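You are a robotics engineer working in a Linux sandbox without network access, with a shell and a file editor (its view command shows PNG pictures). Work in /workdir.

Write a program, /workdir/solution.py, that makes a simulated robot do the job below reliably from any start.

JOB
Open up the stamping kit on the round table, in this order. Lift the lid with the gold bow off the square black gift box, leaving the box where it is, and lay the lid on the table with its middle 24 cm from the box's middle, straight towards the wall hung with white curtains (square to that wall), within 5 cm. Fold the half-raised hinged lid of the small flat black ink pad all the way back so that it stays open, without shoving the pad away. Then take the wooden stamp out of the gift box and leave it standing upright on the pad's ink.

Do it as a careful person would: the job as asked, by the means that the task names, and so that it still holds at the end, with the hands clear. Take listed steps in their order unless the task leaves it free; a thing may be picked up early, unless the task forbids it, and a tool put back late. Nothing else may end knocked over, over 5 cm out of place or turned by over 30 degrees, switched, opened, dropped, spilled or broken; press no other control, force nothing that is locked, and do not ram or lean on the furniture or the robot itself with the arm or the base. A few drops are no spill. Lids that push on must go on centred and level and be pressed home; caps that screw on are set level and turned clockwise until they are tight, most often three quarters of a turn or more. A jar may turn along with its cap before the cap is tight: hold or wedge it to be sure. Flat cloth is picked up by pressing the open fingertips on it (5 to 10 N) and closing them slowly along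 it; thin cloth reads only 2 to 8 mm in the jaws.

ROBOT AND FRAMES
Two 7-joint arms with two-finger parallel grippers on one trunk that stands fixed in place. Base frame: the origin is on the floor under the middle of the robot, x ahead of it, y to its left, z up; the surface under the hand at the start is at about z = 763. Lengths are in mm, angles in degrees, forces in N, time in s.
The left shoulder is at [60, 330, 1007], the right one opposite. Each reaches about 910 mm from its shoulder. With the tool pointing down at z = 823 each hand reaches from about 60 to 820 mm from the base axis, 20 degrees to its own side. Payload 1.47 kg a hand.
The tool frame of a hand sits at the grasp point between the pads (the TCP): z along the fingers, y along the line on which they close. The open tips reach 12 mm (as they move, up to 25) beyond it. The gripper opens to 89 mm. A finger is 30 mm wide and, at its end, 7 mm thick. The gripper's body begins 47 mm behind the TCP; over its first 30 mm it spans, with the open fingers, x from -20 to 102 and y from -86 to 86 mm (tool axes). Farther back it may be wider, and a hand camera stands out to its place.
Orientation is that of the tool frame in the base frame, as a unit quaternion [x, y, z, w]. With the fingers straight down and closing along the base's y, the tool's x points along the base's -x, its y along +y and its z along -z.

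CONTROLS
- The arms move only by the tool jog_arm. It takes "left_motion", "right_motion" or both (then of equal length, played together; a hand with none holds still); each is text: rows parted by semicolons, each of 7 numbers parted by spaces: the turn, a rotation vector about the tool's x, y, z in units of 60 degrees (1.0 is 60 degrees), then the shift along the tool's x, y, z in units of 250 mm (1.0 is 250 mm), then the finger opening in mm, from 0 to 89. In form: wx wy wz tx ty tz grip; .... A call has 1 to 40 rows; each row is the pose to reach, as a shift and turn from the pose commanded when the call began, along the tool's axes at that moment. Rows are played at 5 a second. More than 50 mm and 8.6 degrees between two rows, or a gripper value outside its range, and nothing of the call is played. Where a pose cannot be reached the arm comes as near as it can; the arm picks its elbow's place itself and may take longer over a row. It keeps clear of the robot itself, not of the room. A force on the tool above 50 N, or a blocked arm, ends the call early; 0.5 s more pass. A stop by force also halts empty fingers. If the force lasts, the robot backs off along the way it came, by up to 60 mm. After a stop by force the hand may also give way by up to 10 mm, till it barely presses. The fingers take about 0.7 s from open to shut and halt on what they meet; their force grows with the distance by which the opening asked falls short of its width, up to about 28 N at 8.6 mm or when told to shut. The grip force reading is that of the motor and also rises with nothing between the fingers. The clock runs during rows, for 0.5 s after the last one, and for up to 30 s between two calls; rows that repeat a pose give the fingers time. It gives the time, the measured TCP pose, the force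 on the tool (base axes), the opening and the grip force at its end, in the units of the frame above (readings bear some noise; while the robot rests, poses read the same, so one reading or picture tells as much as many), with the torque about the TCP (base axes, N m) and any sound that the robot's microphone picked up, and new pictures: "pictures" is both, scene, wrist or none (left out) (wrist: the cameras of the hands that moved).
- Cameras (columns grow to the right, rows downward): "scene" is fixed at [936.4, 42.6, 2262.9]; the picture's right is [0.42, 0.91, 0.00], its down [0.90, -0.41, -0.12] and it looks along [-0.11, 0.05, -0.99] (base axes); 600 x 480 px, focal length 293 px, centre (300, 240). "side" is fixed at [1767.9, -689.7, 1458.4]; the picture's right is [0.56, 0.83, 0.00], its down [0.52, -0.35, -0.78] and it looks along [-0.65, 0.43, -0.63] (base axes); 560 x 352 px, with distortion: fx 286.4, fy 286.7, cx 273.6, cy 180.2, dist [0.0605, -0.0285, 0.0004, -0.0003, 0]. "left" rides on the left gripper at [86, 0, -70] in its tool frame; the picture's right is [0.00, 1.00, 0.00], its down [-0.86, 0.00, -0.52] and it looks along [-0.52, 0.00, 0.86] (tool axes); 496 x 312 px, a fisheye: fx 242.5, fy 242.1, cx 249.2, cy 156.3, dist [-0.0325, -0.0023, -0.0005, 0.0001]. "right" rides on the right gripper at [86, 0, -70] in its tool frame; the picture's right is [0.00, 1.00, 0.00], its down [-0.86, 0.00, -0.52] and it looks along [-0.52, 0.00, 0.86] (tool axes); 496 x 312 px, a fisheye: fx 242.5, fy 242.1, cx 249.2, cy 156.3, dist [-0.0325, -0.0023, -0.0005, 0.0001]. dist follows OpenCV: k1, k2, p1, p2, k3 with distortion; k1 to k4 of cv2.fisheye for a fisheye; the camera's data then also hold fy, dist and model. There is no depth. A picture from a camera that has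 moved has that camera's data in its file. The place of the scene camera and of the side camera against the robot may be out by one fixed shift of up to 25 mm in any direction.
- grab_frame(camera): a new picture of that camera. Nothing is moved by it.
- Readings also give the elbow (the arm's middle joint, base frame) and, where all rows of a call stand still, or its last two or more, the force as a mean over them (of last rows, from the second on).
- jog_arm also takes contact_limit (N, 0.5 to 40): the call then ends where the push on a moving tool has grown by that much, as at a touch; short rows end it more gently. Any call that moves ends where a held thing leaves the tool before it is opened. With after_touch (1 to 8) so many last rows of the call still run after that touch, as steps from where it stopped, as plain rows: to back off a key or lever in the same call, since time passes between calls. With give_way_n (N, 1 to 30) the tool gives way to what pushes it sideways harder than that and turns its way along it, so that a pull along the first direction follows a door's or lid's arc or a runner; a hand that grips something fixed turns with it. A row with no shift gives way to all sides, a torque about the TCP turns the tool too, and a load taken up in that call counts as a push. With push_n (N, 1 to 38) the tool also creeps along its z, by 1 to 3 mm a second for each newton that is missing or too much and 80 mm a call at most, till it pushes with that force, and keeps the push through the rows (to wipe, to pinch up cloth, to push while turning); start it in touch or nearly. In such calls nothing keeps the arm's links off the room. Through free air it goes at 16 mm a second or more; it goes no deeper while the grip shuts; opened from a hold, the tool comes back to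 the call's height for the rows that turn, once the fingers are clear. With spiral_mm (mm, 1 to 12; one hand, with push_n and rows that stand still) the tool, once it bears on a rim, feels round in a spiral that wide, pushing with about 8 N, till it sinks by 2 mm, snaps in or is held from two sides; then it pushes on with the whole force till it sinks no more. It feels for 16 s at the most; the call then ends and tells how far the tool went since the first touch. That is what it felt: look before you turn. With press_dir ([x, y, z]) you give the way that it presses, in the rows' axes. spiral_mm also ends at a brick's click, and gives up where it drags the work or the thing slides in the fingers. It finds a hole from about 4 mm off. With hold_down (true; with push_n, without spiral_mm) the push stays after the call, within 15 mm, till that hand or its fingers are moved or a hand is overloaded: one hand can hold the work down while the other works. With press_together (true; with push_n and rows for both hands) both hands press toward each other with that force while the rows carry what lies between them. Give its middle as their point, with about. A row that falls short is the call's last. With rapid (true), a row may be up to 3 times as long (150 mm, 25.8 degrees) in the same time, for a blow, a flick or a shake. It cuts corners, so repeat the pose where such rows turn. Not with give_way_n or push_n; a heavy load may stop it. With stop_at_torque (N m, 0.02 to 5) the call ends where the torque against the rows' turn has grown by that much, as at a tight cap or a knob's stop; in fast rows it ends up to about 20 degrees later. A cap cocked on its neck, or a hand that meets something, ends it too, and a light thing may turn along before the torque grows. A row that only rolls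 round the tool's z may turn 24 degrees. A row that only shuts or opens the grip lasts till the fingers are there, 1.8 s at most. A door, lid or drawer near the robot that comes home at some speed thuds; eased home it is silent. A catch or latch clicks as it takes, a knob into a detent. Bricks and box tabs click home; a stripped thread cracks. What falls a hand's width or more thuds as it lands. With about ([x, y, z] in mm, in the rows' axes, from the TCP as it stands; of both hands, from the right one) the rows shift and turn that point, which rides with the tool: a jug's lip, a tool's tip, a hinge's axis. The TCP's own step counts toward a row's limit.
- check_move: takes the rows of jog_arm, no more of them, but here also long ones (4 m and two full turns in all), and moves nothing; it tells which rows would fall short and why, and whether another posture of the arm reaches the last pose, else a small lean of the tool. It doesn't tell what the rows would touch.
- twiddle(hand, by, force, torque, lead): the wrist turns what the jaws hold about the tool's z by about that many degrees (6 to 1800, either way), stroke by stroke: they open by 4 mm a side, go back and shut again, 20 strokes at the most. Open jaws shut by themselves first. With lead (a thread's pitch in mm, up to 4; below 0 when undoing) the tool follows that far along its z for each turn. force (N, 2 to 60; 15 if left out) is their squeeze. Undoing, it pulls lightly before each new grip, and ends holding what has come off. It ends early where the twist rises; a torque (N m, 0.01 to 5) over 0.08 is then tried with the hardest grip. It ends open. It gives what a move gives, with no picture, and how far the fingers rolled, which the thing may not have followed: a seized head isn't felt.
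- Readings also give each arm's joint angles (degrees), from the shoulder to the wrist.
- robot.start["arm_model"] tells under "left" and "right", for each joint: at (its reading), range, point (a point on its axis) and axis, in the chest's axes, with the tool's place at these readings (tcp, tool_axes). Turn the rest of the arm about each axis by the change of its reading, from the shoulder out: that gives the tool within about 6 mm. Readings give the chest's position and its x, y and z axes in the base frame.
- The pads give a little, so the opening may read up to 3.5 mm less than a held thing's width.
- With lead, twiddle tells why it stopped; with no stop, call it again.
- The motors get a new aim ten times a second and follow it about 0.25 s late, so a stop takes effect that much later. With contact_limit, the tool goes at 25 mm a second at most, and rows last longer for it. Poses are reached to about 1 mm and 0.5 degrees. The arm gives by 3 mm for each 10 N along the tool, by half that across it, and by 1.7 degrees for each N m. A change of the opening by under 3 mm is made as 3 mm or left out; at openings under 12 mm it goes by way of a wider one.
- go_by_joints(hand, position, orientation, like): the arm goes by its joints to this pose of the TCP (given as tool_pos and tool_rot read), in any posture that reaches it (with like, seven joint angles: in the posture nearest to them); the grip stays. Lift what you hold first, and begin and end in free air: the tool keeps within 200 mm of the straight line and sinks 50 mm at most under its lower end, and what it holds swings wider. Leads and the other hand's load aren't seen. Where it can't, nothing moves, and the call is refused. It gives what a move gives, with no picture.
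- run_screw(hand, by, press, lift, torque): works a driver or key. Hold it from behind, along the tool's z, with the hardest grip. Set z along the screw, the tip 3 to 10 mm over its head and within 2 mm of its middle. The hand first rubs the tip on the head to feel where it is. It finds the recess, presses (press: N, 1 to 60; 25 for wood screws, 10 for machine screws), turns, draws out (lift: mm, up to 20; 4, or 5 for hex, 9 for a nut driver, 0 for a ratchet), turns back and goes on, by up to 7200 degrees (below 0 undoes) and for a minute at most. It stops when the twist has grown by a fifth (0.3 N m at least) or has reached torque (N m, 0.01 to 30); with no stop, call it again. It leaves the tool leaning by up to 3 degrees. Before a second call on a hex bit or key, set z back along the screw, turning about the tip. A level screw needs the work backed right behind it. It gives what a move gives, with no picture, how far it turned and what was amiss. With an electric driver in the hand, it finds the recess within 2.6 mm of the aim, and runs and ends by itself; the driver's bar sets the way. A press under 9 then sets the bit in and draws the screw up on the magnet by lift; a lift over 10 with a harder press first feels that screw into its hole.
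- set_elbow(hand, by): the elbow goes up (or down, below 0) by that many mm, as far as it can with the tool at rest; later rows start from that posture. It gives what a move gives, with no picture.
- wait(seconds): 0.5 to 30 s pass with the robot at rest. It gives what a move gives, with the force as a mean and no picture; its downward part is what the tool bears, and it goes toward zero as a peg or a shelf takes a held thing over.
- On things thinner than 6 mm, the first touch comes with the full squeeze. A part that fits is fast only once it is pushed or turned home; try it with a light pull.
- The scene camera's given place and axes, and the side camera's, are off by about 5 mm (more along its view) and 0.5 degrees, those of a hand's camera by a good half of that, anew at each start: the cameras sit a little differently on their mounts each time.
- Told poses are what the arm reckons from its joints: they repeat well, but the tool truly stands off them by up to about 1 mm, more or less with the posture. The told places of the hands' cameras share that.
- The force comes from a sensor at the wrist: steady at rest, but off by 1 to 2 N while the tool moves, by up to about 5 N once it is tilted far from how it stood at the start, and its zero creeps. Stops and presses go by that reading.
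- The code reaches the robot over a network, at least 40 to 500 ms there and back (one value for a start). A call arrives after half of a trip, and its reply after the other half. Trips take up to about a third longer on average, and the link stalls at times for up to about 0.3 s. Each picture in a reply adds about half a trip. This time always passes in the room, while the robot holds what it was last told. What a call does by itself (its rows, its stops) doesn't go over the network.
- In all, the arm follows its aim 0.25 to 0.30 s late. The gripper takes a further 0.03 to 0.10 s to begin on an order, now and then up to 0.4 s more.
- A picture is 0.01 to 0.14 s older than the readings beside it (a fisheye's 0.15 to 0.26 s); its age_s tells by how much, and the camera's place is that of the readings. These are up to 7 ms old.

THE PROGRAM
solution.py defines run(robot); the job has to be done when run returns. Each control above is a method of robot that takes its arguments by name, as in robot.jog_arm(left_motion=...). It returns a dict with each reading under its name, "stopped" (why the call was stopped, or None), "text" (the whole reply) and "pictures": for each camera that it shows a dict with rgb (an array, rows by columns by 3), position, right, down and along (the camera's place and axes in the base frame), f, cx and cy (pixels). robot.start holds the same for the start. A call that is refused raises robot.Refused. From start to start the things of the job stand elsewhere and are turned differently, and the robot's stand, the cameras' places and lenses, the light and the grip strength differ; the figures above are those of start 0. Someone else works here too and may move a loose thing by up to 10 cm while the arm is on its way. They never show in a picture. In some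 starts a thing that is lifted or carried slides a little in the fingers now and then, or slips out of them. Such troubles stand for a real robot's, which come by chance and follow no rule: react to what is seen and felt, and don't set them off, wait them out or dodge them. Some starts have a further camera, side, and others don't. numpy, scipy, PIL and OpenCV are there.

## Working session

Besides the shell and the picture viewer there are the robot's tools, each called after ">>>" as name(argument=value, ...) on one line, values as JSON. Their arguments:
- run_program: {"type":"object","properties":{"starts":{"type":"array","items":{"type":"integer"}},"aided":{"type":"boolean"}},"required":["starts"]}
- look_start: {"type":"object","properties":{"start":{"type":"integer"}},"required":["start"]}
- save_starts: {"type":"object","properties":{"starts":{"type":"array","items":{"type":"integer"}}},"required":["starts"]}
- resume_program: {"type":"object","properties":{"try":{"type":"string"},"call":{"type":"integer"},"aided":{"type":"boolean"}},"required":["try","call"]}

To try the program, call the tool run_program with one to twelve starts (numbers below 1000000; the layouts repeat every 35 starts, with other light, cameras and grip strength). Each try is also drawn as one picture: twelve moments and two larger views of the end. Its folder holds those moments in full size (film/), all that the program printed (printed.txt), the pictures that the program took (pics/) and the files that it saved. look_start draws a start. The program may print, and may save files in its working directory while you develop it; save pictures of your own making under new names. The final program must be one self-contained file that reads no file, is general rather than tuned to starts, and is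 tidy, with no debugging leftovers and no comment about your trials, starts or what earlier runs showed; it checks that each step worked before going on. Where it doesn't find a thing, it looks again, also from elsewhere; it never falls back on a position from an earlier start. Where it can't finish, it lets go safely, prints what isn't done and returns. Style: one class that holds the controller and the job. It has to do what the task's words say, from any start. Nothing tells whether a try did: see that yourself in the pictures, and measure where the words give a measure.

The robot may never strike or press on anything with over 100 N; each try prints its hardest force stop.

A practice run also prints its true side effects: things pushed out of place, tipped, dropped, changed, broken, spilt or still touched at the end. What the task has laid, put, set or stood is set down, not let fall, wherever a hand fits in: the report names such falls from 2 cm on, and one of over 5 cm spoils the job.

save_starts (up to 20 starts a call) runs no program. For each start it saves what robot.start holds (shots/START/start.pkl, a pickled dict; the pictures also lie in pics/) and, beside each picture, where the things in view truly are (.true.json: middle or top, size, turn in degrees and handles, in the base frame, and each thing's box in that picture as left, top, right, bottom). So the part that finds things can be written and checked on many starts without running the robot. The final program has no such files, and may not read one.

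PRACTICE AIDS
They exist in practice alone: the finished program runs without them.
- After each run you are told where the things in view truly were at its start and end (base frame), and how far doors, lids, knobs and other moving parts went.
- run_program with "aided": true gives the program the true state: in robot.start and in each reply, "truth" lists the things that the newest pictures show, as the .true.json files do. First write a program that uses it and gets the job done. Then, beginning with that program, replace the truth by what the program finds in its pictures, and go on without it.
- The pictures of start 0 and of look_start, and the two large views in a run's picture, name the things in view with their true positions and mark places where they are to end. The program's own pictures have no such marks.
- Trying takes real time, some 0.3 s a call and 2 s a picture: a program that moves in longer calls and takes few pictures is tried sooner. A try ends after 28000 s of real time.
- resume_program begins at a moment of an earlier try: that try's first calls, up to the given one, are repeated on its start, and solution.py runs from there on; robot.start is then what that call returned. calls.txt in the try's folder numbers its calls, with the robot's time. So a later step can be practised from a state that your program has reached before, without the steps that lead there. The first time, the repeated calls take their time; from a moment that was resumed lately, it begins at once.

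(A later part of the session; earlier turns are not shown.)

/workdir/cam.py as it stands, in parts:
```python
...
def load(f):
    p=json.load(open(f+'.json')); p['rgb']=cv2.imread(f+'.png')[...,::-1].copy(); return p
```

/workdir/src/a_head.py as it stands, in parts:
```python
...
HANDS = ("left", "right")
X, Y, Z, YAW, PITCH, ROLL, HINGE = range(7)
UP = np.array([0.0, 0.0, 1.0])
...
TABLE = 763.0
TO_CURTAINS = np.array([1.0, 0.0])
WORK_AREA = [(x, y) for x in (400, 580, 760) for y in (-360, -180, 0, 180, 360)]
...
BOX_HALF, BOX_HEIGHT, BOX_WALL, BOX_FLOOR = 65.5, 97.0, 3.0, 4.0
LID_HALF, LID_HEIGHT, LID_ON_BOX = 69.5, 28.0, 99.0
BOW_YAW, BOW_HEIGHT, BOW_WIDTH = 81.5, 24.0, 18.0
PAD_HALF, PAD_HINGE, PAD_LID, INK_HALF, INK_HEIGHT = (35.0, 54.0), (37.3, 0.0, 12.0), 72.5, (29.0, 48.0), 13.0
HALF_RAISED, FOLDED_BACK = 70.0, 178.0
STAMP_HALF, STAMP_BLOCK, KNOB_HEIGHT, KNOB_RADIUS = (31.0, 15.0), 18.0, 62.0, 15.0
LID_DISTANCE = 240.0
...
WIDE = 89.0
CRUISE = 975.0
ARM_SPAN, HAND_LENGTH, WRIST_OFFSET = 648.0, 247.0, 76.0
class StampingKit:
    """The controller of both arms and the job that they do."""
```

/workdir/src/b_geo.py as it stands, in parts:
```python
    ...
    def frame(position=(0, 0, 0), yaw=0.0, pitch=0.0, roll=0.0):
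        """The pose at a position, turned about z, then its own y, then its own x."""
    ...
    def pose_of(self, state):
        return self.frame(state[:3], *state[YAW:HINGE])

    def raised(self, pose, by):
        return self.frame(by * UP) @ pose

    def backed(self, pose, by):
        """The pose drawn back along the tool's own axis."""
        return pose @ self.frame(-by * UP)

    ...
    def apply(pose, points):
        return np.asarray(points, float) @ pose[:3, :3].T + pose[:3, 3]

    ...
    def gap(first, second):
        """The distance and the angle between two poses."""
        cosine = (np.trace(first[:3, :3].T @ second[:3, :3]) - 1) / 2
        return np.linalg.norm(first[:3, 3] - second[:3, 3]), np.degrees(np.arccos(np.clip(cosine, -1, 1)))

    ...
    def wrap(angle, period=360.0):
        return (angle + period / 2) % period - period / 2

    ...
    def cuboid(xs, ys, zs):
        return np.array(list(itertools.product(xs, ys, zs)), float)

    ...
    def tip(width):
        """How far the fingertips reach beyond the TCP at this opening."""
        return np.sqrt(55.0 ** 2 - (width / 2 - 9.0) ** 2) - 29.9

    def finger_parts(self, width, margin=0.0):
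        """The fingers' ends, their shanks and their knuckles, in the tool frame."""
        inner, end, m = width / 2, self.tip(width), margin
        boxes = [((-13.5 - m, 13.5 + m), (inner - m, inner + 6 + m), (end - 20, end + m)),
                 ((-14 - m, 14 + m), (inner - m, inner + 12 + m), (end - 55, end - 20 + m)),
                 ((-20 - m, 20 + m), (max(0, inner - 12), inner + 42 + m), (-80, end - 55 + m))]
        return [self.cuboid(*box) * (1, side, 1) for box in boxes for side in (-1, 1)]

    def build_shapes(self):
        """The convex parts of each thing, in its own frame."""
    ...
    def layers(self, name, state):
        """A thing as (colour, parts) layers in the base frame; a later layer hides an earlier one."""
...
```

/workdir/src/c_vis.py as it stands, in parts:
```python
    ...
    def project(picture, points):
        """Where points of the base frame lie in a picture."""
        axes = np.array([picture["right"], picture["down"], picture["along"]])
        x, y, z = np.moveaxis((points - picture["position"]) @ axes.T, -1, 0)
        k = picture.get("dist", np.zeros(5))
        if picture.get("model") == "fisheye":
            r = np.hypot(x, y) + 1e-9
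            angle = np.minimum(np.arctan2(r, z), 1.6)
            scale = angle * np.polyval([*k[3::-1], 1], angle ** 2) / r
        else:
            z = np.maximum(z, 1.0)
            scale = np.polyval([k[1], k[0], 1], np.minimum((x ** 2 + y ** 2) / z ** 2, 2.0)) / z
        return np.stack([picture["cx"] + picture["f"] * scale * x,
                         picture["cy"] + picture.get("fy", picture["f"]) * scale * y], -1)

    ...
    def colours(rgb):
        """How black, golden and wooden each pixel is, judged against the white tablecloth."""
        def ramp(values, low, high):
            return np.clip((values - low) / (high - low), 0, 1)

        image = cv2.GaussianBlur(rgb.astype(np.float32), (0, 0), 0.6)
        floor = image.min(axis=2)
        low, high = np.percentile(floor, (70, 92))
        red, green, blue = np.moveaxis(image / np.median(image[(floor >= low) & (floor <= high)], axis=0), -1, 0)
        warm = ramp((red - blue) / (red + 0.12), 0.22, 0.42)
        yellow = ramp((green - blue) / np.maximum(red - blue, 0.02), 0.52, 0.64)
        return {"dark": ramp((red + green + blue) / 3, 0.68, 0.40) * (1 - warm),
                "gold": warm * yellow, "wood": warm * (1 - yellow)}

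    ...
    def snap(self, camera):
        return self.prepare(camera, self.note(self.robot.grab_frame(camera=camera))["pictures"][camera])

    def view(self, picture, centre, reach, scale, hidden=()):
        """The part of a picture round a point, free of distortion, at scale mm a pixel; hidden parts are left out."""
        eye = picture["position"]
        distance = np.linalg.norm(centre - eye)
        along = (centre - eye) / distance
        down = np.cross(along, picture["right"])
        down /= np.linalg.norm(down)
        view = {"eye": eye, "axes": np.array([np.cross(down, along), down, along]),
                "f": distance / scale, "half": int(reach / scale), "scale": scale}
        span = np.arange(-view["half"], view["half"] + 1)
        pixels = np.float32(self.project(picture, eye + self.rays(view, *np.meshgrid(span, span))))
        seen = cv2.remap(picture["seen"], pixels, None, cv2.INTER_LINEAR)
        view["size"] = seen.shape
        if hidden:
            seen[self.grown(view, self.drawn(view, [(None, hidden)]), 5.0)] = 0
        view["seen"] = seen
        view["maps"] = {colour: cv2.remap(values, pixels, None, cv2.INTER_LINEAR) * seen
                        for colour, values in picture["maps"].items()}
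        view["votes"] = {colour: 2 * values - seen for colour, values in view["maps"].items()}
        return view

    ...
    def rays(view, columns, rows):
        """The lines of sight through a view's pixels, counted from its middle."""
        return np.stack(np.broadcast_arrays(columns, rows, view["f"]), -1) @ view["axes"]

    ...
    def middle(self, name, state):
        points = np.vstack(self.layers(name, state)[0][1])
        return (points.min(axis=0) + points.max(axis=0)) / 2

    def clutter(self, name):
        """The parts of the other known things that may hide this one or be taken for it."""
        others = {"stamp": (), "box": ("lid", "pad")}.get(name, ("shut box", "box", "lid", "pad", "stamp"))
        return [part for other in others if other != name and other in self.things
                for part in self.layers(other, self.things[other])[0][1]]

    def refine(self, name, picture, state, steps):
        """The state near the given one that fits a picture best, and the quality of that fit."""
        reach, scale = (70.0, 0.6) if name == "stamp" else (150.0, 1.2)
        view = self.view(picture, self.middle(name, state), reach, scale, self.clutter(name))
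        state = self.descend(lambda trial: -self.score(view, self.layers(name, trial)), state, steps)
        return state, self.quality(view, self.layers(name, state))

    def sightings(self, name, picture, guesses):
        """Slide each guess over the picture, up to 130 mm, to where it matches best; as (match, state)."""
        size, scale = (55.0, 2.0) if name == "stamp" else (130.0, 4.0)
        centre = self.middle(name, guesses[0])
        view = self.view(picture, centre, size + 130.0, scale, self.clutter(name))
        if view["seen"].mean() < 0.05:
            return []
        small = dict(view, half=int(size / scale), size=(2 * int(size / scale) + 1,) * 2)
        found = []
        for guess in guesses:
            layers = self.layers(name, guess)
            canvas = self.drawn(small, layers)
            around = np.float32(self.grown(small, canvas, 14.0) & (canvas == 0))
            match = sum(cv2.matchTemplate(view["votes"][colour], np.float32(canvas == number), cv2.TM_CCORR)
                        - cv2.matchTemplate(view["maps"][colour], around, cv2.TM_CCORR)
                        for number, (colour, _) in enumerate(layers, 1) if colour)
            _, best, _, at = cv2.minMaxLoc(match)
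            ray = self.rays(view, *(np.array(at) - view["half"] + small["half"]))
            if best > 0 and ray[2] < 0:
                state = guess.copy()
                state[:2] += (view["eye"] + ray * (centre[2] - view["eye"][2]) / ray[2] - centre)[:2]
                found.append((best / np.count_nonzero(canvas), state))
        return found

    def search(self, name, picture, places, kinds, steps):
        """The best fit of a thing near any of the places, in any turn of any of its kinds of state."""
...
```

View /workdir/v/a.png

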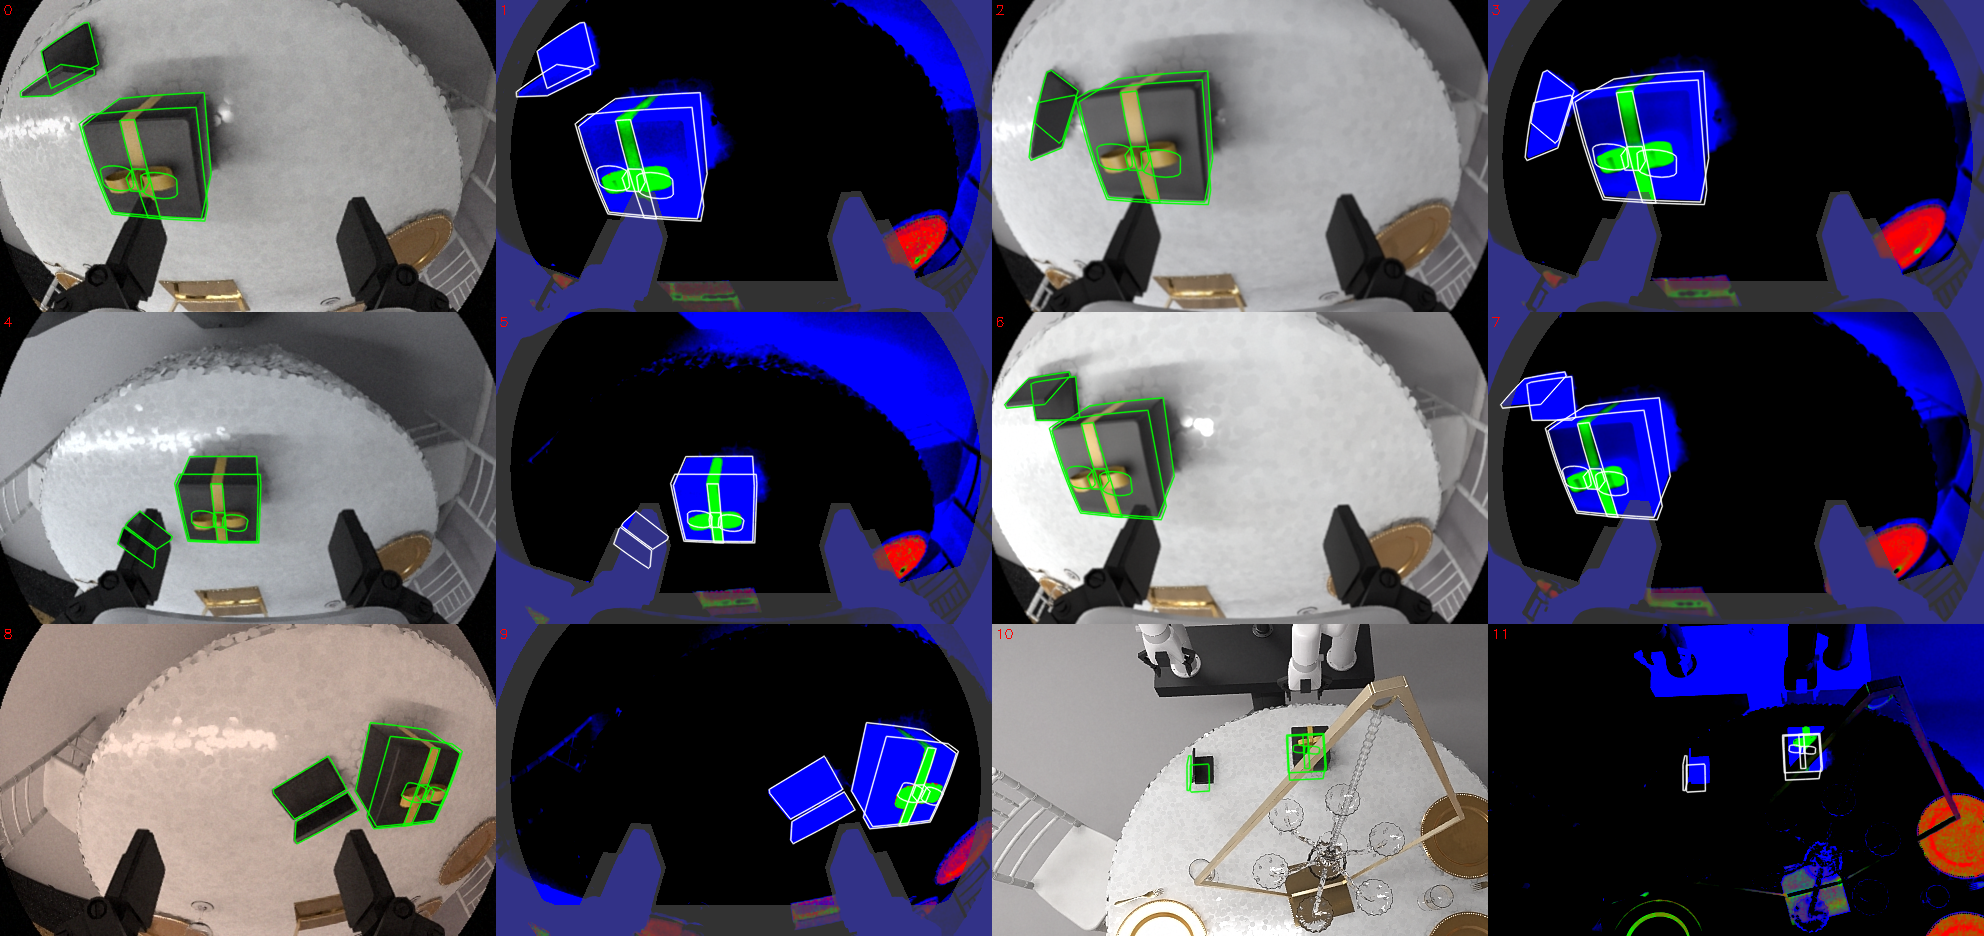

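```bash
cd /workdir; python3 - <<'E'
import re
def sub(f,a,b):
    s=open(f).read(); assert s.count(a)==1,(f,a,s.count(a)); open(f,'w').write(s.replace(a,b))
sub('src/a_head.py','81.5, 24.0','98.5, 24.0')
sub('src/c_vis.py','''        return np.stack([picture["cx"] + picture["f"] * scale * x,
                         picture["cy"] + picture.get("fy", picture["f"]) * scale * y], -1)''','''        return np.stack([picture["cx"] - 0.5 + picture["f"] * scale * x,
                         picture["cy"] - 0.5 + picture.get("fy", picture["f"]) * scale * y], -1)''')
sub('src/c_vis.py','''        return {"dark": ramp((red + green + blue) / 3, 0.68, 0.40) * (1 - warm),
                "gold": warm * yellow, "wood": warm * (1 - yellow)}''','''        light = np.minimum((red + green + blue) / 3, 1.0)
        light += 2.0 * (light - cv2.GaussianBlur(light, (0, 0), 3.0))  # edges tell black from shade
        return {"dark": ramp(light, 0.62, 0.36) * (1 - warm), "gold": warm * yellow, "wood": warm * (1 - yellow)}''')
sub('src/c_vis.py','''            if best > 0 and ray[2] < 0:''','''            if best > 0 and canvas.any() and ray[2] < 0:''')
sub('src/c_vis.py','''        pixels = np.float32(self.project(picture, eye + self.rays(view, *np.meshgrid(span, span))))''','''        pixels = np.float32(self.project(picture, eye + self.rays(view, *np.meshgrid(span, span))).clip(-9, 9999))''')
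E
cat > src/a_init.py <<'E'
    def __init__(self, robot):
        self.robot = robot
        self.reading = dict(robot.start)
        self.commanded = {hand: self.measured(hand) for hand in HANDS}
        self.opening = {hand: WIDE for hand in HANDS}
        self.arms = {hand: self.build_arm(robot.start, hand) for hand in HANDS}
        self.parked = set()
        self.holding = None
        self.shapes = self.build_shapes()
        self.hand_clouds = {}
        self.camera_shift = {hand: np.zeros(3) for hand in HANDS}
        self.always_dark = {}
        self.things = {}

E
cat > src/d_arm.py <<'E'
    # ---------------------------------------------------------------- the arms' model

    @staticmethod
    def build_arm(start, hand):
        model, chest, origin = start["arm_model"][hand], np.array(start["chest axes"]), start["chest position"]
        tool, axes = np.eye(4), np.array(model["axis"]) @ chest
        tool[:3, :3], tool[:3, 3] = (np.array(model["tool_axes"]) @ chest).T, np.array(model["tcp"]) @ chest + origin
        return {"at": np.array(model["at"]), "range": np.array(model["range"]), "tool": tool,
                "points": np.array(model["point"]) @ chest + origin,
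                "axes": axes / np.linalg.norm(axes, axis=1, keepdims=True)}

    def forward(self, hand, joints):
        """The tool's pose at these joint angles, with a point on and the direction of each joint's axis."""
        arm, chain, points, axes = self.arms[hand], np.eye(4), [], []
        turns = Rotation.from_rotvec(arm["axes"] * (joints - arm["at"])[:, None], degrees=True).as_matrix()
        for point, axis, turn in zip(arm["points"], arm["axes"], turns):
            points.append(self.apply(chain, point))
            axes.append(chain[:3, :3] @ axis)
            link = np.eye(4)
            link[:3, :3], link[:3, 3] = turn, point - turn @ point
            chain = chain @ link
        return chain @ arm["tool"], np.array(points), np.array(axes)

    def posture(self, hand, pose):
        """Joint angles that reach a pose with the elbow up."""
        arm = self.arms[hand]
        side = arm["axes"][0][2]
        joints = np.array([side * self.bearing(hand, pose[:3, 3]), 10, 0, 100, 0, 70, -side * self.wrist(hand, pose)[1]])
        for _ in range(80):
            reached, points, axes = self.forward(hand, joints)
            turn = Rotation.from_matrix(pose[:3, :3] @ reached[:3, :3].T).as_rotvec()
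            jacobian = np.vstack([np.cross(axes, reached[:3, 3] - points).T, 200 * axes.T])
            inverse = jacobian.T @ np.linalg.inv(jacobian @ jacobian.T + 25 * np.eye(6))
            step = inverse @ np.r_[pose[:3, 3] - reached[:3, 3], 200 * turn]
            step -= (np.eye(7) - inverse @ jacobian)[:, 2] * np.radians(joints[2]) / 2
            joints += np.degrees(step) * min(1.0, 0.3 / (np.abs(step).max() + 1e-9))
            joints = np.clip(joints, arm["range"][:, 0] + 3, arm["range"][:, 1] - 3)
        return joints

    def bearing(self, hand, position):
        """The direction from a hand's shoulder to a place."""
        dx, dy = position[:2] - self.arms[hand]["points"][0][:2]
        return np.degrees(np.arctan2(dy, dx))

    def wrist(self, hand, pose):
        """How much reach a pose leaves the arm, and how far it twists the last joint from its middle."""
        x, y, z = (self.arms[hand]["points"][0] - pose[:3, 3]) @ pose[:3, :3]
        return ARM_SPAN - np.hypot(np.hypot(x, y) - WRIST_OFFSET, z + HAND_LENGTH), np.degrees(np.arctan2(y, -x))

    def hand_cloud(self, width):
        """Points that fill the hand, its camera and its wrist, in the tool frame."""
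        if width not in self.hand_clouds:
            body = [self.cuboid((20, 102), (-40, 40), (-100, -47)), self.cuboid((-38, 38), (-55, 55), (-150, -77)),
                    self.cuboid((-45, 45), (-45, 45), (-230, -150))]
            self.hand_clouds[width] = np.vstack([
                self.cuboid(*[np.linspace(low, high, 2 + int((high - low) / pitch))
                              for low, high in zip(part.min(axis=0), part.max(axis=0))])
                for parts, pitch in ((self.finger_parts(width), 10), (body, 18)) for part in parts])
        return self.hand_clouds[width]

    def obstacles(self, *but):
        """The known things as cuboids, but for the named ones."""
        found = []
        for name, state in self.things.items():
            if name in but:
                continue
            if name == "pad":
                found += self.layers(name, state)[0][1]
            else:
                found += [self.apply(self.pose_of(state), part) for part in self.shapes[name + " hull"]]
        return found

    @staticmethod
    def clearance(points, obstacles):
        """The least distance from the points to any of the cuboids; below zero inside one."""
        least = np.inf
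        for corners in obstacles:
            edges = corners[[4, 2, 1]] - corners[0]
            lengths = np.linalg.norm(edges, axis=1)
            outside = np.abs((points - corners.mean(axis=0)) @ (edges.T / lengths)) - lengths / 2
            least = min(least, (np.linalg.norm(outside.clip(0), axis=1) + outside.max(axis=1).clip(None, 0)).min())
        return least

    def strain(self, hand, poses):
        """The cost of a run of poses in reach and in twist of the wrist; infinite if the arm cannot follow it."""
        slack, twist = np.array([self.wrist(hand, pose) for pose in poses]).T
        twist = np.abs(np.unwrap(twist, period=360)).max()
        if slack.min() < 12 or twist > 150:
            return np.inf
        return max(0, 50 - slack.min()) + 0.03 * twist + 0.3 * max(0, twist - 115)

    def crowding(self, poses, width, obstacles):
        """The cost of the hand's coming near to things or the table; infinite if it might touch."""
        cloud = self.hand_cloud(width)
        room = min(self.clearance(self.apply(pose, cloud), obstacles) for pose in poses)
        body = min(self.apply(pose, cloud[cloud[:, 2] < -30])[:, 2].min() for pose in poses) - TABLE
        return np.inf if min(room, body) < 6 else 1.5 * max(0, 25 - min(room, body))

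    def choose(self, stances, plan, width, obstacles):
        """The easiest of the stances (hand, yaw, lean, ...); plan gives the poses that each leads to."""
        options = []
        for stance in stances:
            hand, poses = stance[0], plan(*stance[1:])
            start = self.stand_off(poses[0])
            change = 0.02 * self.gap(self.commanded[hand], start)[1] + 3 * (hand in self.parked)
            options.append((self.strain(hand, [start, *poses]) + 0.4 * abs(stance[2]) + change, stance, poses))
        best, chosen = np.inf, None
        for cost, stance, poses in sorted(options, key=lambda option: option[0]):
            if cost >= best:
                break
            cost += self.crowding([self.backed(poses[0], 40), *poses], width, obstacles)
            if cost < best:
                best, chosen = cost, stance
        if chosen is None:
            raise RuntimeError("no hand can get there safely")
        return chosen

    # ---------------------------------------------------------------- moving

    def note(self, reply):
        self.reading.update(reply)
        return reply

    def measured(self, hand):
        pose = self.frame(self.reading[hand + "_tool_pos"])
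        pose[:3, :3] = Rotation.from_quat(self.reading[hand + "_tool_rot"]).as_matrix()
        return pose

    def between(self, start, end, share):
        turn = Rotation.from_matrix(start[:3, :3].T @ end[:3, :3]).as_rotvec()
        pose = self.frame(start[:3, 3] + share * (end[:3, 3] - start[:3, 3]))
        pose[:3, :3] = start[:3, :3] @ Rotation.from_rotvec(share * turn).as_matrix()
        return pose

    def jog(self, hand, poses, step=35.0, opening=None, touch=None):
        """Take the tool through the poses, step mm a row; True if a touch or a lost load stopped it early."""
        self.parked.discard(hand)
        if opening is not None:
            self.opening[hand] = opening
        rows, last = [], self.commanded[hand]
        for pose in poses:
            distance, angle = self.gap(last, pose)
            count = int(max(distance / step, angle / min(7.5, 2 + step / 5))) + 1
            rows += [self.between(last, pose, (row + 1) / count) for row in range(count)]
            last = pose
        rows.append(last)
        options = {"contact_limit": touch} if touch else {}
        for part in np.array_split(np.array(rows), len(rows) // 24 + 1):
            text = ";".join(" ".join("%.5f" % value for value in (
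                *Rotation.from_matrix(row[:3, :3]).as_rotvec(degrees=True) / 60, *row[:3, 3] / 250, self.opening[hand]))
                for row in np.linalg.inv(self.commanded[hand]) @ part)
            reply = self.note(self.robot.jog_arm(**{hand + "_motion": text}, pictures="none", **options))
            distance, angle = self.gap(self.measured(hand), part[-1])
            arrived = not reply["stopped"] and distance < 6 and angle < 4
            self.commanded[hand] = part[-1] if arrived else self.measured(hand)
            if reply["stopped"]:
                return True
            if not arrived:
                raise RuntimeError("the %s hand fell short of its aim" % hand)
        return False

    def move(self, hand, poses, **options):
        """Jog where nothing should stop the hand."""
        if self.jog(hand, poses, **options):
            raise RuntimeError("the %s hand was stopped: %s" % (hand, self.reading["stopped"]))

    def set_fingers(self, hand, opening):
        self.jog(hand, [self.commanded[hand]] * 2, opening=opening)
        return self.reading[hand + "_width"]

    def stand_off(self, pose, height=CRUISE):
        """The pose drawn back along the tool's axis until it is at least that high."""
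        return self.backed(pose, max(0.0, height - pose[2, 3]) / max(-pose[2, 2], 0.5))

    def rise(self, hand):
        if self.commanded[hand][2, 3] < CRUISE - 15:
            self.move(hand, [self.stand_off(self.commanded[hand])])

    def fly(self, hand, pose):
        """Bring an empty hand to a pose above the things."""
        distance, angle = self.gap(self.commanded[hand], pose)
        if distance < 150 and angle < 40 and self.strain(hand, [self.commanded[hand], pose]) < np.inf:
            self.rise(hand)
            self.move(hand, [pose])
            return
        self.rise(hand)
        self.parked.discard(hand)
        joints = self.posture(hand, pose)
        try:
            self.note(self.robot.go_by_joints(hand=hand, position=pose[:3, 3].tolist(), like=joints.tolist(),
                                              orientation=Rotation.from_matrix(pose[:3, :3]).as_quat().tolist()))
            self.commanded[hand] = self.measured(hand)
        except self.robot.Refused:
            way = [self.forward(hand, at)[0] for at in np.linspace(self.reading[hand + "_joint angles"], joints, 12)]
            self.move(hand, [self.raised(at, max(0.0, CRUISE - at[2, 3])) for at in way[1:]])
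        if self.gap(self.commanded[hand], pose)[0] > 8:
            raise RuntimeError("the %s hand did not get to its place" % hand)

    def park(self, hand):
        """Put a hand out of the way, in front of its shoulder."""
        if hand not in self.parked:
            x, y, z = self.arms[hand]["points"][0]
            self.fly(hand, self.tool((x + 300, 1.3 * y, z + 40), 0.0, 0.0))
            self.parked.add(hand)

    def travel(self, hand, pose):
        """Bring an open hand to a pose above the things, with the other one out of its way."""
        self.park(HANDS[hand == "left"])
        self.fly(hand, pose)
        if self.opening[hand] != WIDE:
            self.set_fingers(hand, WIDE)

E
cat > src/e_job.py <<'E'
    # ---------------------------------------------------------------- keeping track of things

    def kinds(self, name):
        """The ways in which a thing may rest, as states, and the first steps by which a fit varies it."""
        def state(z, pitch=0.0, roll=0.0, hinge=0.0):
            return np.array([0.0, 0.0, TABLE + z, 0.0, pitch, roll, hinge])

        flat = np.array([4.0, 4.0, 0.0, 4.0, 0.0, 0.0, 0.0])
        if name == "pad":
            return [state(0, hinge=self.things["pad"][HINGE] if "pad" in self.things else HALF_RAISED)], flat
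        if name == "stamp":
            return [state(KNOB_HEIGHT + (INK_HEIGHT if self.stamp_moved else BOX_FLOOR))], flat
        return [state({"shut box": LID_ON_BOX, "lid": LID_HEIGHT, "box": 0.0}[name])], flat

    def spot(self, name, picture):
        """Fit a known thing anew in a picture, where it was or within a hand's width; True if it is there."""
        kinds, steps = self.kinds(name)
        state, quality = self.refine(name, picture, self.things[name], steps)
        if quality < SURE:
            state, quality = max((state, quality), self.search(name, picture, [self.things[name]], kinds, steps),
                                 key=lambda fit: fit[1])
        if quality >= LIKELY:
            self.keep(name, state)
        return quality >= LIKELY

    def keep(self, name, state):
        """Note a thing's state. The two halves of the open pad look alike: its ink is the nearer one."""
        if name == "pad" and name in self.things and state[HINGE] > 150:
            if abs(self.wrap(state[YAW] - self.things[name][YAW])) > 90:
                state[:2] = self.apply(self.pose_of(state), (2 * PAD_HINGE[0], 0, 0))[:2]
                state[YAW] += 180
        self.things[name] = state

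    def find(self, name, pictures, enough=LIKELY):
        """Search the whole of the work area in the pictures; True if the thing is found."""
        kinds, steps = self.kinds(name)
        best = (None, 0.0)
        for picture in pictures:
            best = max(best, self.search(name, picture, WORK_AREA, kinds, steps), key=lambda fit: fit[1])
            if best[1] >= SURE:
                break
        if best[1] >= enough:
            self.keep(name, best[0])
        return best[1] >= enough

    def survey(self, name):
        """Look for a thing from one place after another."""
        for x, y in LOOKOUTS:
            hand = "left" if y > 0 else "right"
            self.travel(hand, self.tool((x, y, CRUISE + 70), 0.0, 20.0))
            if self.find(name, [self.snap(hand)]):
                return
        for hand in HANDS:
            self.park(hand)
        if not self.find(name, (self.snap(camera) for camera in self.robot.start["pictures"] if camera not in HANDS)):
            raise RuntimeError("the %s is nowhere to be seen" % name)

    def line_up(self, name, stances, plan, width, *touched):
        """Bring a hand over a thing, looking until the thing stays where it is; gives the hand and its poses."""
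        for _ in range(6):
            if name not in self.things:
                self.survey(name)
            stance = self.choose(stances, plan, width, self.obstacles(name, *touched))
            hand, expected = stance[0], plan(*stance[1:])[0]
            self.travel(hand, self.stand_off(expected))
            if not self.spot(name, self.snap(hand)):
                self.survey(name)
                continue
            poses = plan(*stance[1:])
            distance, angle = self.gap(expected, poses[0])
            if distance < 15 and angle < 10:
                return hand, poses
        raise RuntimeError("the %s does not stay in sight" % name)

    # ---------------------------------------------------------------- taking and setting down

    def grasp(self, hand, name, pose, opening, width):
        """Come down on a thing and shut the fingers; they have to meet something of about that width."""
        self.move(hand, [self.backed(pose, 55)], opening=opening)
        self.move(hand, [pose], step=6.0, touch=4.0)
        self.set_fingers(hand, width + 12)
        self.holding = hand
        if abs(self.set_fingers(hand, 0.0) - width) > 7:
            raise RuntimeError("the fingers missed the %s" % name)

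    def carry(self, hand, poses, step=14.0):
        self.move(hand, poses, step=step)
        if self.reading[hand + "_width"] < 8:
            raise RuntimeError("the load has slipped out")

    def set_down(self, hand, pose):
        """Lower the load until it rests, near the pose, and let go of it."""
        if not self.jog(hand, [self.raised(pose, 6)], step=4.0, touch=3.0):
            if not self.jog(hand, [self.raised(pose, -14)], step=1.2, touch=2.5):
                raise RuntimeError("the load met nothing to rest on")
        self.let_go(hand)

    def let_go(self, hand):
        self.set_fingers(hand, min(WIDE, self.reading[hand + "_width"] + 24))
        self.holding = None
        self.move(hand, [self.backed(self.commanded[hand], 45)], step=12.0)

    def swing(self, start, end, turn):
        """Poses along the level way from one pose to the place of another, turning about the vertical."""
        way = []
        for share in np.linspace(0, 1, 5):
            pose = self.frame(yaw=share * turn) @ start
            pose[:3, 3] = start[:3, 3] + share * (end[:3, 3] - start[:3, 3])
            way.append(pose)
        return way

    def transfer(self, grip, state, goal, turn, height):
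        """The tool's poses from a grip on a thing, over things at the thing's given height, to its goal."""
        end = self.frame(goal, turn) @ self.frame(-state[:3]) @ grip
        return [grip, *self.swing(self.raised(grip, height - state[Z]), self.raised(end, height - goal[2]), turn), end]

    # ---------------------------------------------------------------- the lid

    def lid_goal(self):
        box = self.things.get("box", self.things.get("shut box"))
        return np.r_[box[:2] + LID_DISTANCE * TO_CURTAINS, TABLE + LID_HEIGHT]

    def lay_lid(self):
        name = "lid" if "box" in self.things else "shut box"

        def plan(yaw, lean, turn):
            lid = self.things[name]
            low_corner = self.tip(BOW_WIDTH) * np.cos(np.radians(lean)) + 13.5 * np.sin(np.radians(lean))
            grip = self.tool(lid[:3] + 18 * UP, lid[YAW] + BOW_YAW + yaw, lean)
            grip = self.backed(grip, (low_corner + 3.5 - 18) / np.cos(np.radians(lean)))
            square = turn - self.wrap(lid[YAW], 90)
            return self.transfer(grip, lid, self.lid_goal(), square, TABLE + BOX_HEIGHT + LID_HEIGHT + 14)

        stances = list(itertools.product(HANDS, (0, 180), range(0, 41, 5), (0, -90, 90)))
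        hand, poses = self.line_up(name, stances, plan, 50.0)
        self.grasp(hand, "bow", poses[0], 50.0, BOW_WIDTH)
        if name == "shut box":
            self.things["lid"] = self.things.pop(name)
            self.things["box"] = self.things["lid"] - np.eye(7)[Z] * LID_ON_BOX
        self.carry(hand, poses[1:2], step=5.0)
        self.carry(hand, [*poses[2:-1], self.raised(poses[-1], 25)])
        self.set_down(hand, poses[-1])
        moved = self.commanded[hand] @ self.frame(45 * UP) @ np.linalg.inv(poses[0]) @ self.pose_of(self.things["lid"])
        self.things["lid"] = np.r_[moved[:2, 3], TABLE + LID_HEIGHT, np.degrees(np.arctan2(moved[1, 0], moved[0, 0])), 0, 0, 0]
        self.travel(hand, self.stand_off(self.commanded[hand]))
        picture = self.snap(hand)
        print("lid", self.spot("lid", picture), self.spot("box", picture))

    # ---------------------------------------------------------------- the pad

    def fold_pad(self):
        def plan(yaw, lean, offset):
            pad = self.things["pad"]
            hinge = self.pose_of(pad) @ self.frame(PAD_HINGE)
            turned = self.tool((0, 0, 0), pad[YAW] + yaw, lean)
            corners = self.apply(turned, self.cuboid((-13.5, 13.5), (-6, 6), (self.tip(0),)))
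            leading = corners.mean(axis=0) + hinge[:3, 0] * ((corners - corners.mean(axis=0)) @ hinge[:3, 0]).max()
            angles = np.radians(np.linspace(pad[HINGE] - 20, pad[HINGE] + 58, 8))
            radii = np.maximum(58.0, 55.0 / np.sin(angles) * (angles < np.pi / 2))
            arc = np.stack([-radii * np.cos(angles), np.full(8, offset), radii * np.sin(angles)], 1)
            return [self.frame(point - leading) @ turned for point in self.apply(hinge, arc)]

        stances = list(itertools.product(HANDS, range(0, 360, 30), range(0, 41, 10), (0, -25, 25)))
        hand, poses = self.line_up("pad", stances, plan, 0.0)
        self.move(hand, [self.backed(poses[0], 35)], opening=0.0)
        self.move(hand, poses[:1], step=6.0, touch=4.0)
        self.jog(hand, poses[1:], step=5.0, touch=4.0)
        self.things["pad"][HINGE] = FOLDED_BACK
        self.travel(hand, self.stand_off(self.commanded[hand]))
        print("pad", self.spot("pad", self.snap(hand)))

    # ---------------------------------------------------------------- the stamp

    def stand_stamp(self):
        if "stamp" not in self.things:
            self.things["stamp"] = self.things["box"] + np.eye(7)[Z] * (BOX_FLOOR + KNOB_HEIGHT)

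        def plan(yaw, lean, flip):
            stamp, pad = self.things["stamp"], self.things["pad"]
            grip = self.backed(self.tool(stamp[:3], stamp[YAW] + yaw, lean), 5)
            turn = self.wrap(pad[YAW] + 90 - stamp[YAW] + flip)
            goal = np.r_[pad[:2], TABLE + INK_HEIGHT + KNOB_HEIGHT]
            return self.transfer(grip, stamp, goal, turn, TABLE + BOX_HEIGHT + KNOB_HEIGHT + 14)

        stances = list(itertools.product(HANDS, range(0, 360, 15), range(0, 36, 5), (0, 180)))
        hand, poses = self.line_up("stamp", stances, plan, 56.0, "pad")
        self.grasp(hand, "stamp", poses[0], 56.0, 2 * KNOB_RADIUS)
        self.snap(hand)
        self.stamp_moved = True
        self.carry(hand, poses[1:2], step=10.0)
        self.snap(hand)
        self.carry(hand, poses[2:-1])
        self.snap(hand)
        self.carry(hand, [self.raised(poses[-1], 30)])
        self.snap(hand)
        self.set_down(hand, poses[-1])
        self.things["stamp"] = np.r_[self.things["pad"][:2], TABLE + INK_HEIGHT + KNOB_HEIGHT, self.things["pad"][YAW] + 90, 0, 0, 0]
        self.travel(hand, self.stand_off(self.commanded[hand]))
        picture = self.snap(hand)
        print("stamp", self.spot("stamp", picture), self.spot("pad", picture))

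    # ---------------------------------------------------------------- the job

    def run(self):
        self.stamp_moved = False
        pictures = [self.prepare(camera, raw) for camera, raw in sorted(
            self.robot.start["pictures"].items(), key=lambda item: item[0] not in HANDS) if camera != "side"]
        for name in ("shut box", "pad"):
            self.find(name, pictures)
        try:
            self.lay_lid()
            self.fold_pad()
            self.stand_stamp()
        except RuntimeError as trouble:
            print("TROUBLE", trouble)
            for hand in HANDS:
                self.snap(hand)
                self.rise(hand)
                self.snap(hand)
        for hand in HANDS:
            self.park(hand)


def run(robot):
    StampingKit(robot).run()
E
cat > src/dev.py <<'E'


import json as _json, pickle as _pickle, time as _time
np.set_printoptions(precision=1, suppress=True, linewidth=200)
class Dev(StampingKit):
    n = 0
    truth = {}
    log = []
    def note(self, reply):
        for t in reply.get("truth") or []:
            self.truth[t["name"] + ("_top" if "top" in t else "")] = t
        if reply.get("stopped"):
            print("    [%.0fs] stopped:" % reply["t"], reply["stopped"][:110], [reply.get(h + "_tool_pos") for h in HANDS], [reply.get(h + "_width") for h in HANDS])
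        for line in reply.get("text", "").split("\n"):
            if "sound" in line or "reach" in line or "heard" in line:
                print("    [%.0fs]" % reply.get("t", -1), line[:200])
        return super().note(reply)
    def prepare(self, camera, raw):
        picture = super().prepare(camera, raw)
        self.n += 1
        picture["n"] = self.n
        keep = {k: v for k, v in self.reading.items() if k.endswith(("_tool_pos", "_tool_rot", "_width")) or k == "t"}
        now = {t["name"] + ("_top" if "top" in t else ""): t for t in self.reading.get("truth") or []}
        _pickle.dump({"camera": camera, "raw": raw, "reading": keep, "truth": now, "things": {k: v.copy() for k, v in self.things.items()}}, open("shot%03d.pkl" % self.n, "wb"))
        return picture
    def spot(self, name, picture):
        found = super().spot(name, picture)
        t = self.truth.get({"shut box": "box lid", "lid": "box lid", "box": "gift box", "pad": "ink pad", "stamp": "rubber stamp"}[name], {})
        v = self.view(picture, self.middle(name, self.things[name]), 150., 1., self.clutter(name))
        print("  [%.0fs] #%d spot" % (self.reading["t"], picture["n"]), name, found, self.things[name], "q%.2f" % self.quality(v, self.layers(name, self.things[name])), "truth", t.get("centre"), t.get("yaw"), t.get("tilt"), self.truth.get("ink pad lid", {}).get("now") if name == "pad" else "")
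        return found
    def choose(self, *a):
        t0 = _time.process_time(); stance = super().choose(*a)
        print("  stance", stance, "%.1fs" % (_time.process_time() - t0))
        return stance
    def survey(self, name):
        print("  SURVEY", name)
        return super().survey(name)
    def set_fingers(self, hand, opening):
        w = super().set_fingers(hand, opening)
        if opening == 0: print("  grip", hand, w)
        return w
def run(robot):
    d = Dev(robot); d.note(robot.start); d.run()
    print("end", d.things, "cpu %.0f" % _time.process_time())
E
cat > mk.sh <<'E'
cd /workdir; cat src/a_head.py src/a_init.py src/b_geo.py src/c_vis.py src/d_arm.py src/e_job.py > core.py
if [ "$1" = final ]; then cp core.py solution.py; else cat core.py src/dev.py > solution.py; fi
python3 -c "import solution"
E
cat > ed.py <<'E'
def sub(f,a,b):
    f='src/'+f+'.py'; s=open(f).read(); assert s.count(a)==1,(f,a,s.count(a)); open(f,'w').write(s.replace(a,b))
E
python3 - <<'E'
from ed import sub
sub('a_head','''
# The kit.''','''LOOKOUTS = [(520, -60), (520, 160), (560, -280), (680, -60), (700, 180), (400, -100)]

# The kit.''')
sub('a_head','''
# The hands.''','''SURE, LIKELY = 0.86, 0.74

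# The hands.''')
sub('b_geo','''            "walls": [''','''            "shut box hull": [square(LID_HALF, (-LID_ON_BOX, BOW_HEIGHT))],
            "lid hull": [square(LID_HALF, (-LID_HEIGHT, 0)), self.cuboid((-17, 17), (-50, 50), (0, BOW_HEIGHT))],
            "stamp hull": [self.cuboid((-long, long), (-short, short), (-KNOB_HEIGHT, KNOB_RADIUS))],
            "box hull": [''')
E
sh mk.sh; python3 - <<'E'
import pickle, numpy as np, core
from core import *
class R: start=pickle.load(open('shots/0/start.pkl','rb'))
k=StampingKit(R)
for h in HANDS:
  for yaw in (-120,0,100):
    p=k.tool((520,120*(1 if h=='left' else -1),950),yaw,20); q=k.posture(h,p); print(h,yaw,np.round(q),np.round(k.wrist(h,p)),np.round(k.gap(k.forward(h,q)[0],p),2))
E
```

```text
left -120 [ 36.  12. -21. 107.  25.  70. 172.] [168.  97.] [7.000e-02 7.239e+01]
left 0 [ 27.  -3.   0. 129. -15.  37.  38.] [259. -27.] [0. 0.]
left 100 [  14.   19.   21.   96.  -21.   81. -172.] [ 128. -125.] [3.000e-02 4.786e+01]
right -120 [  16.   22.   16.   90.  -15.   87. -172.] [107. 144.] [ 0.05 32.61]
right 0 [ 27.  -3.   0. 129. -15.  37.  38.] [259.  27.] [0. 0.]
right 100 [ 17.   6.   0. 115.  23.  59. -95.] [199. -78.] [0. 0.]
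```

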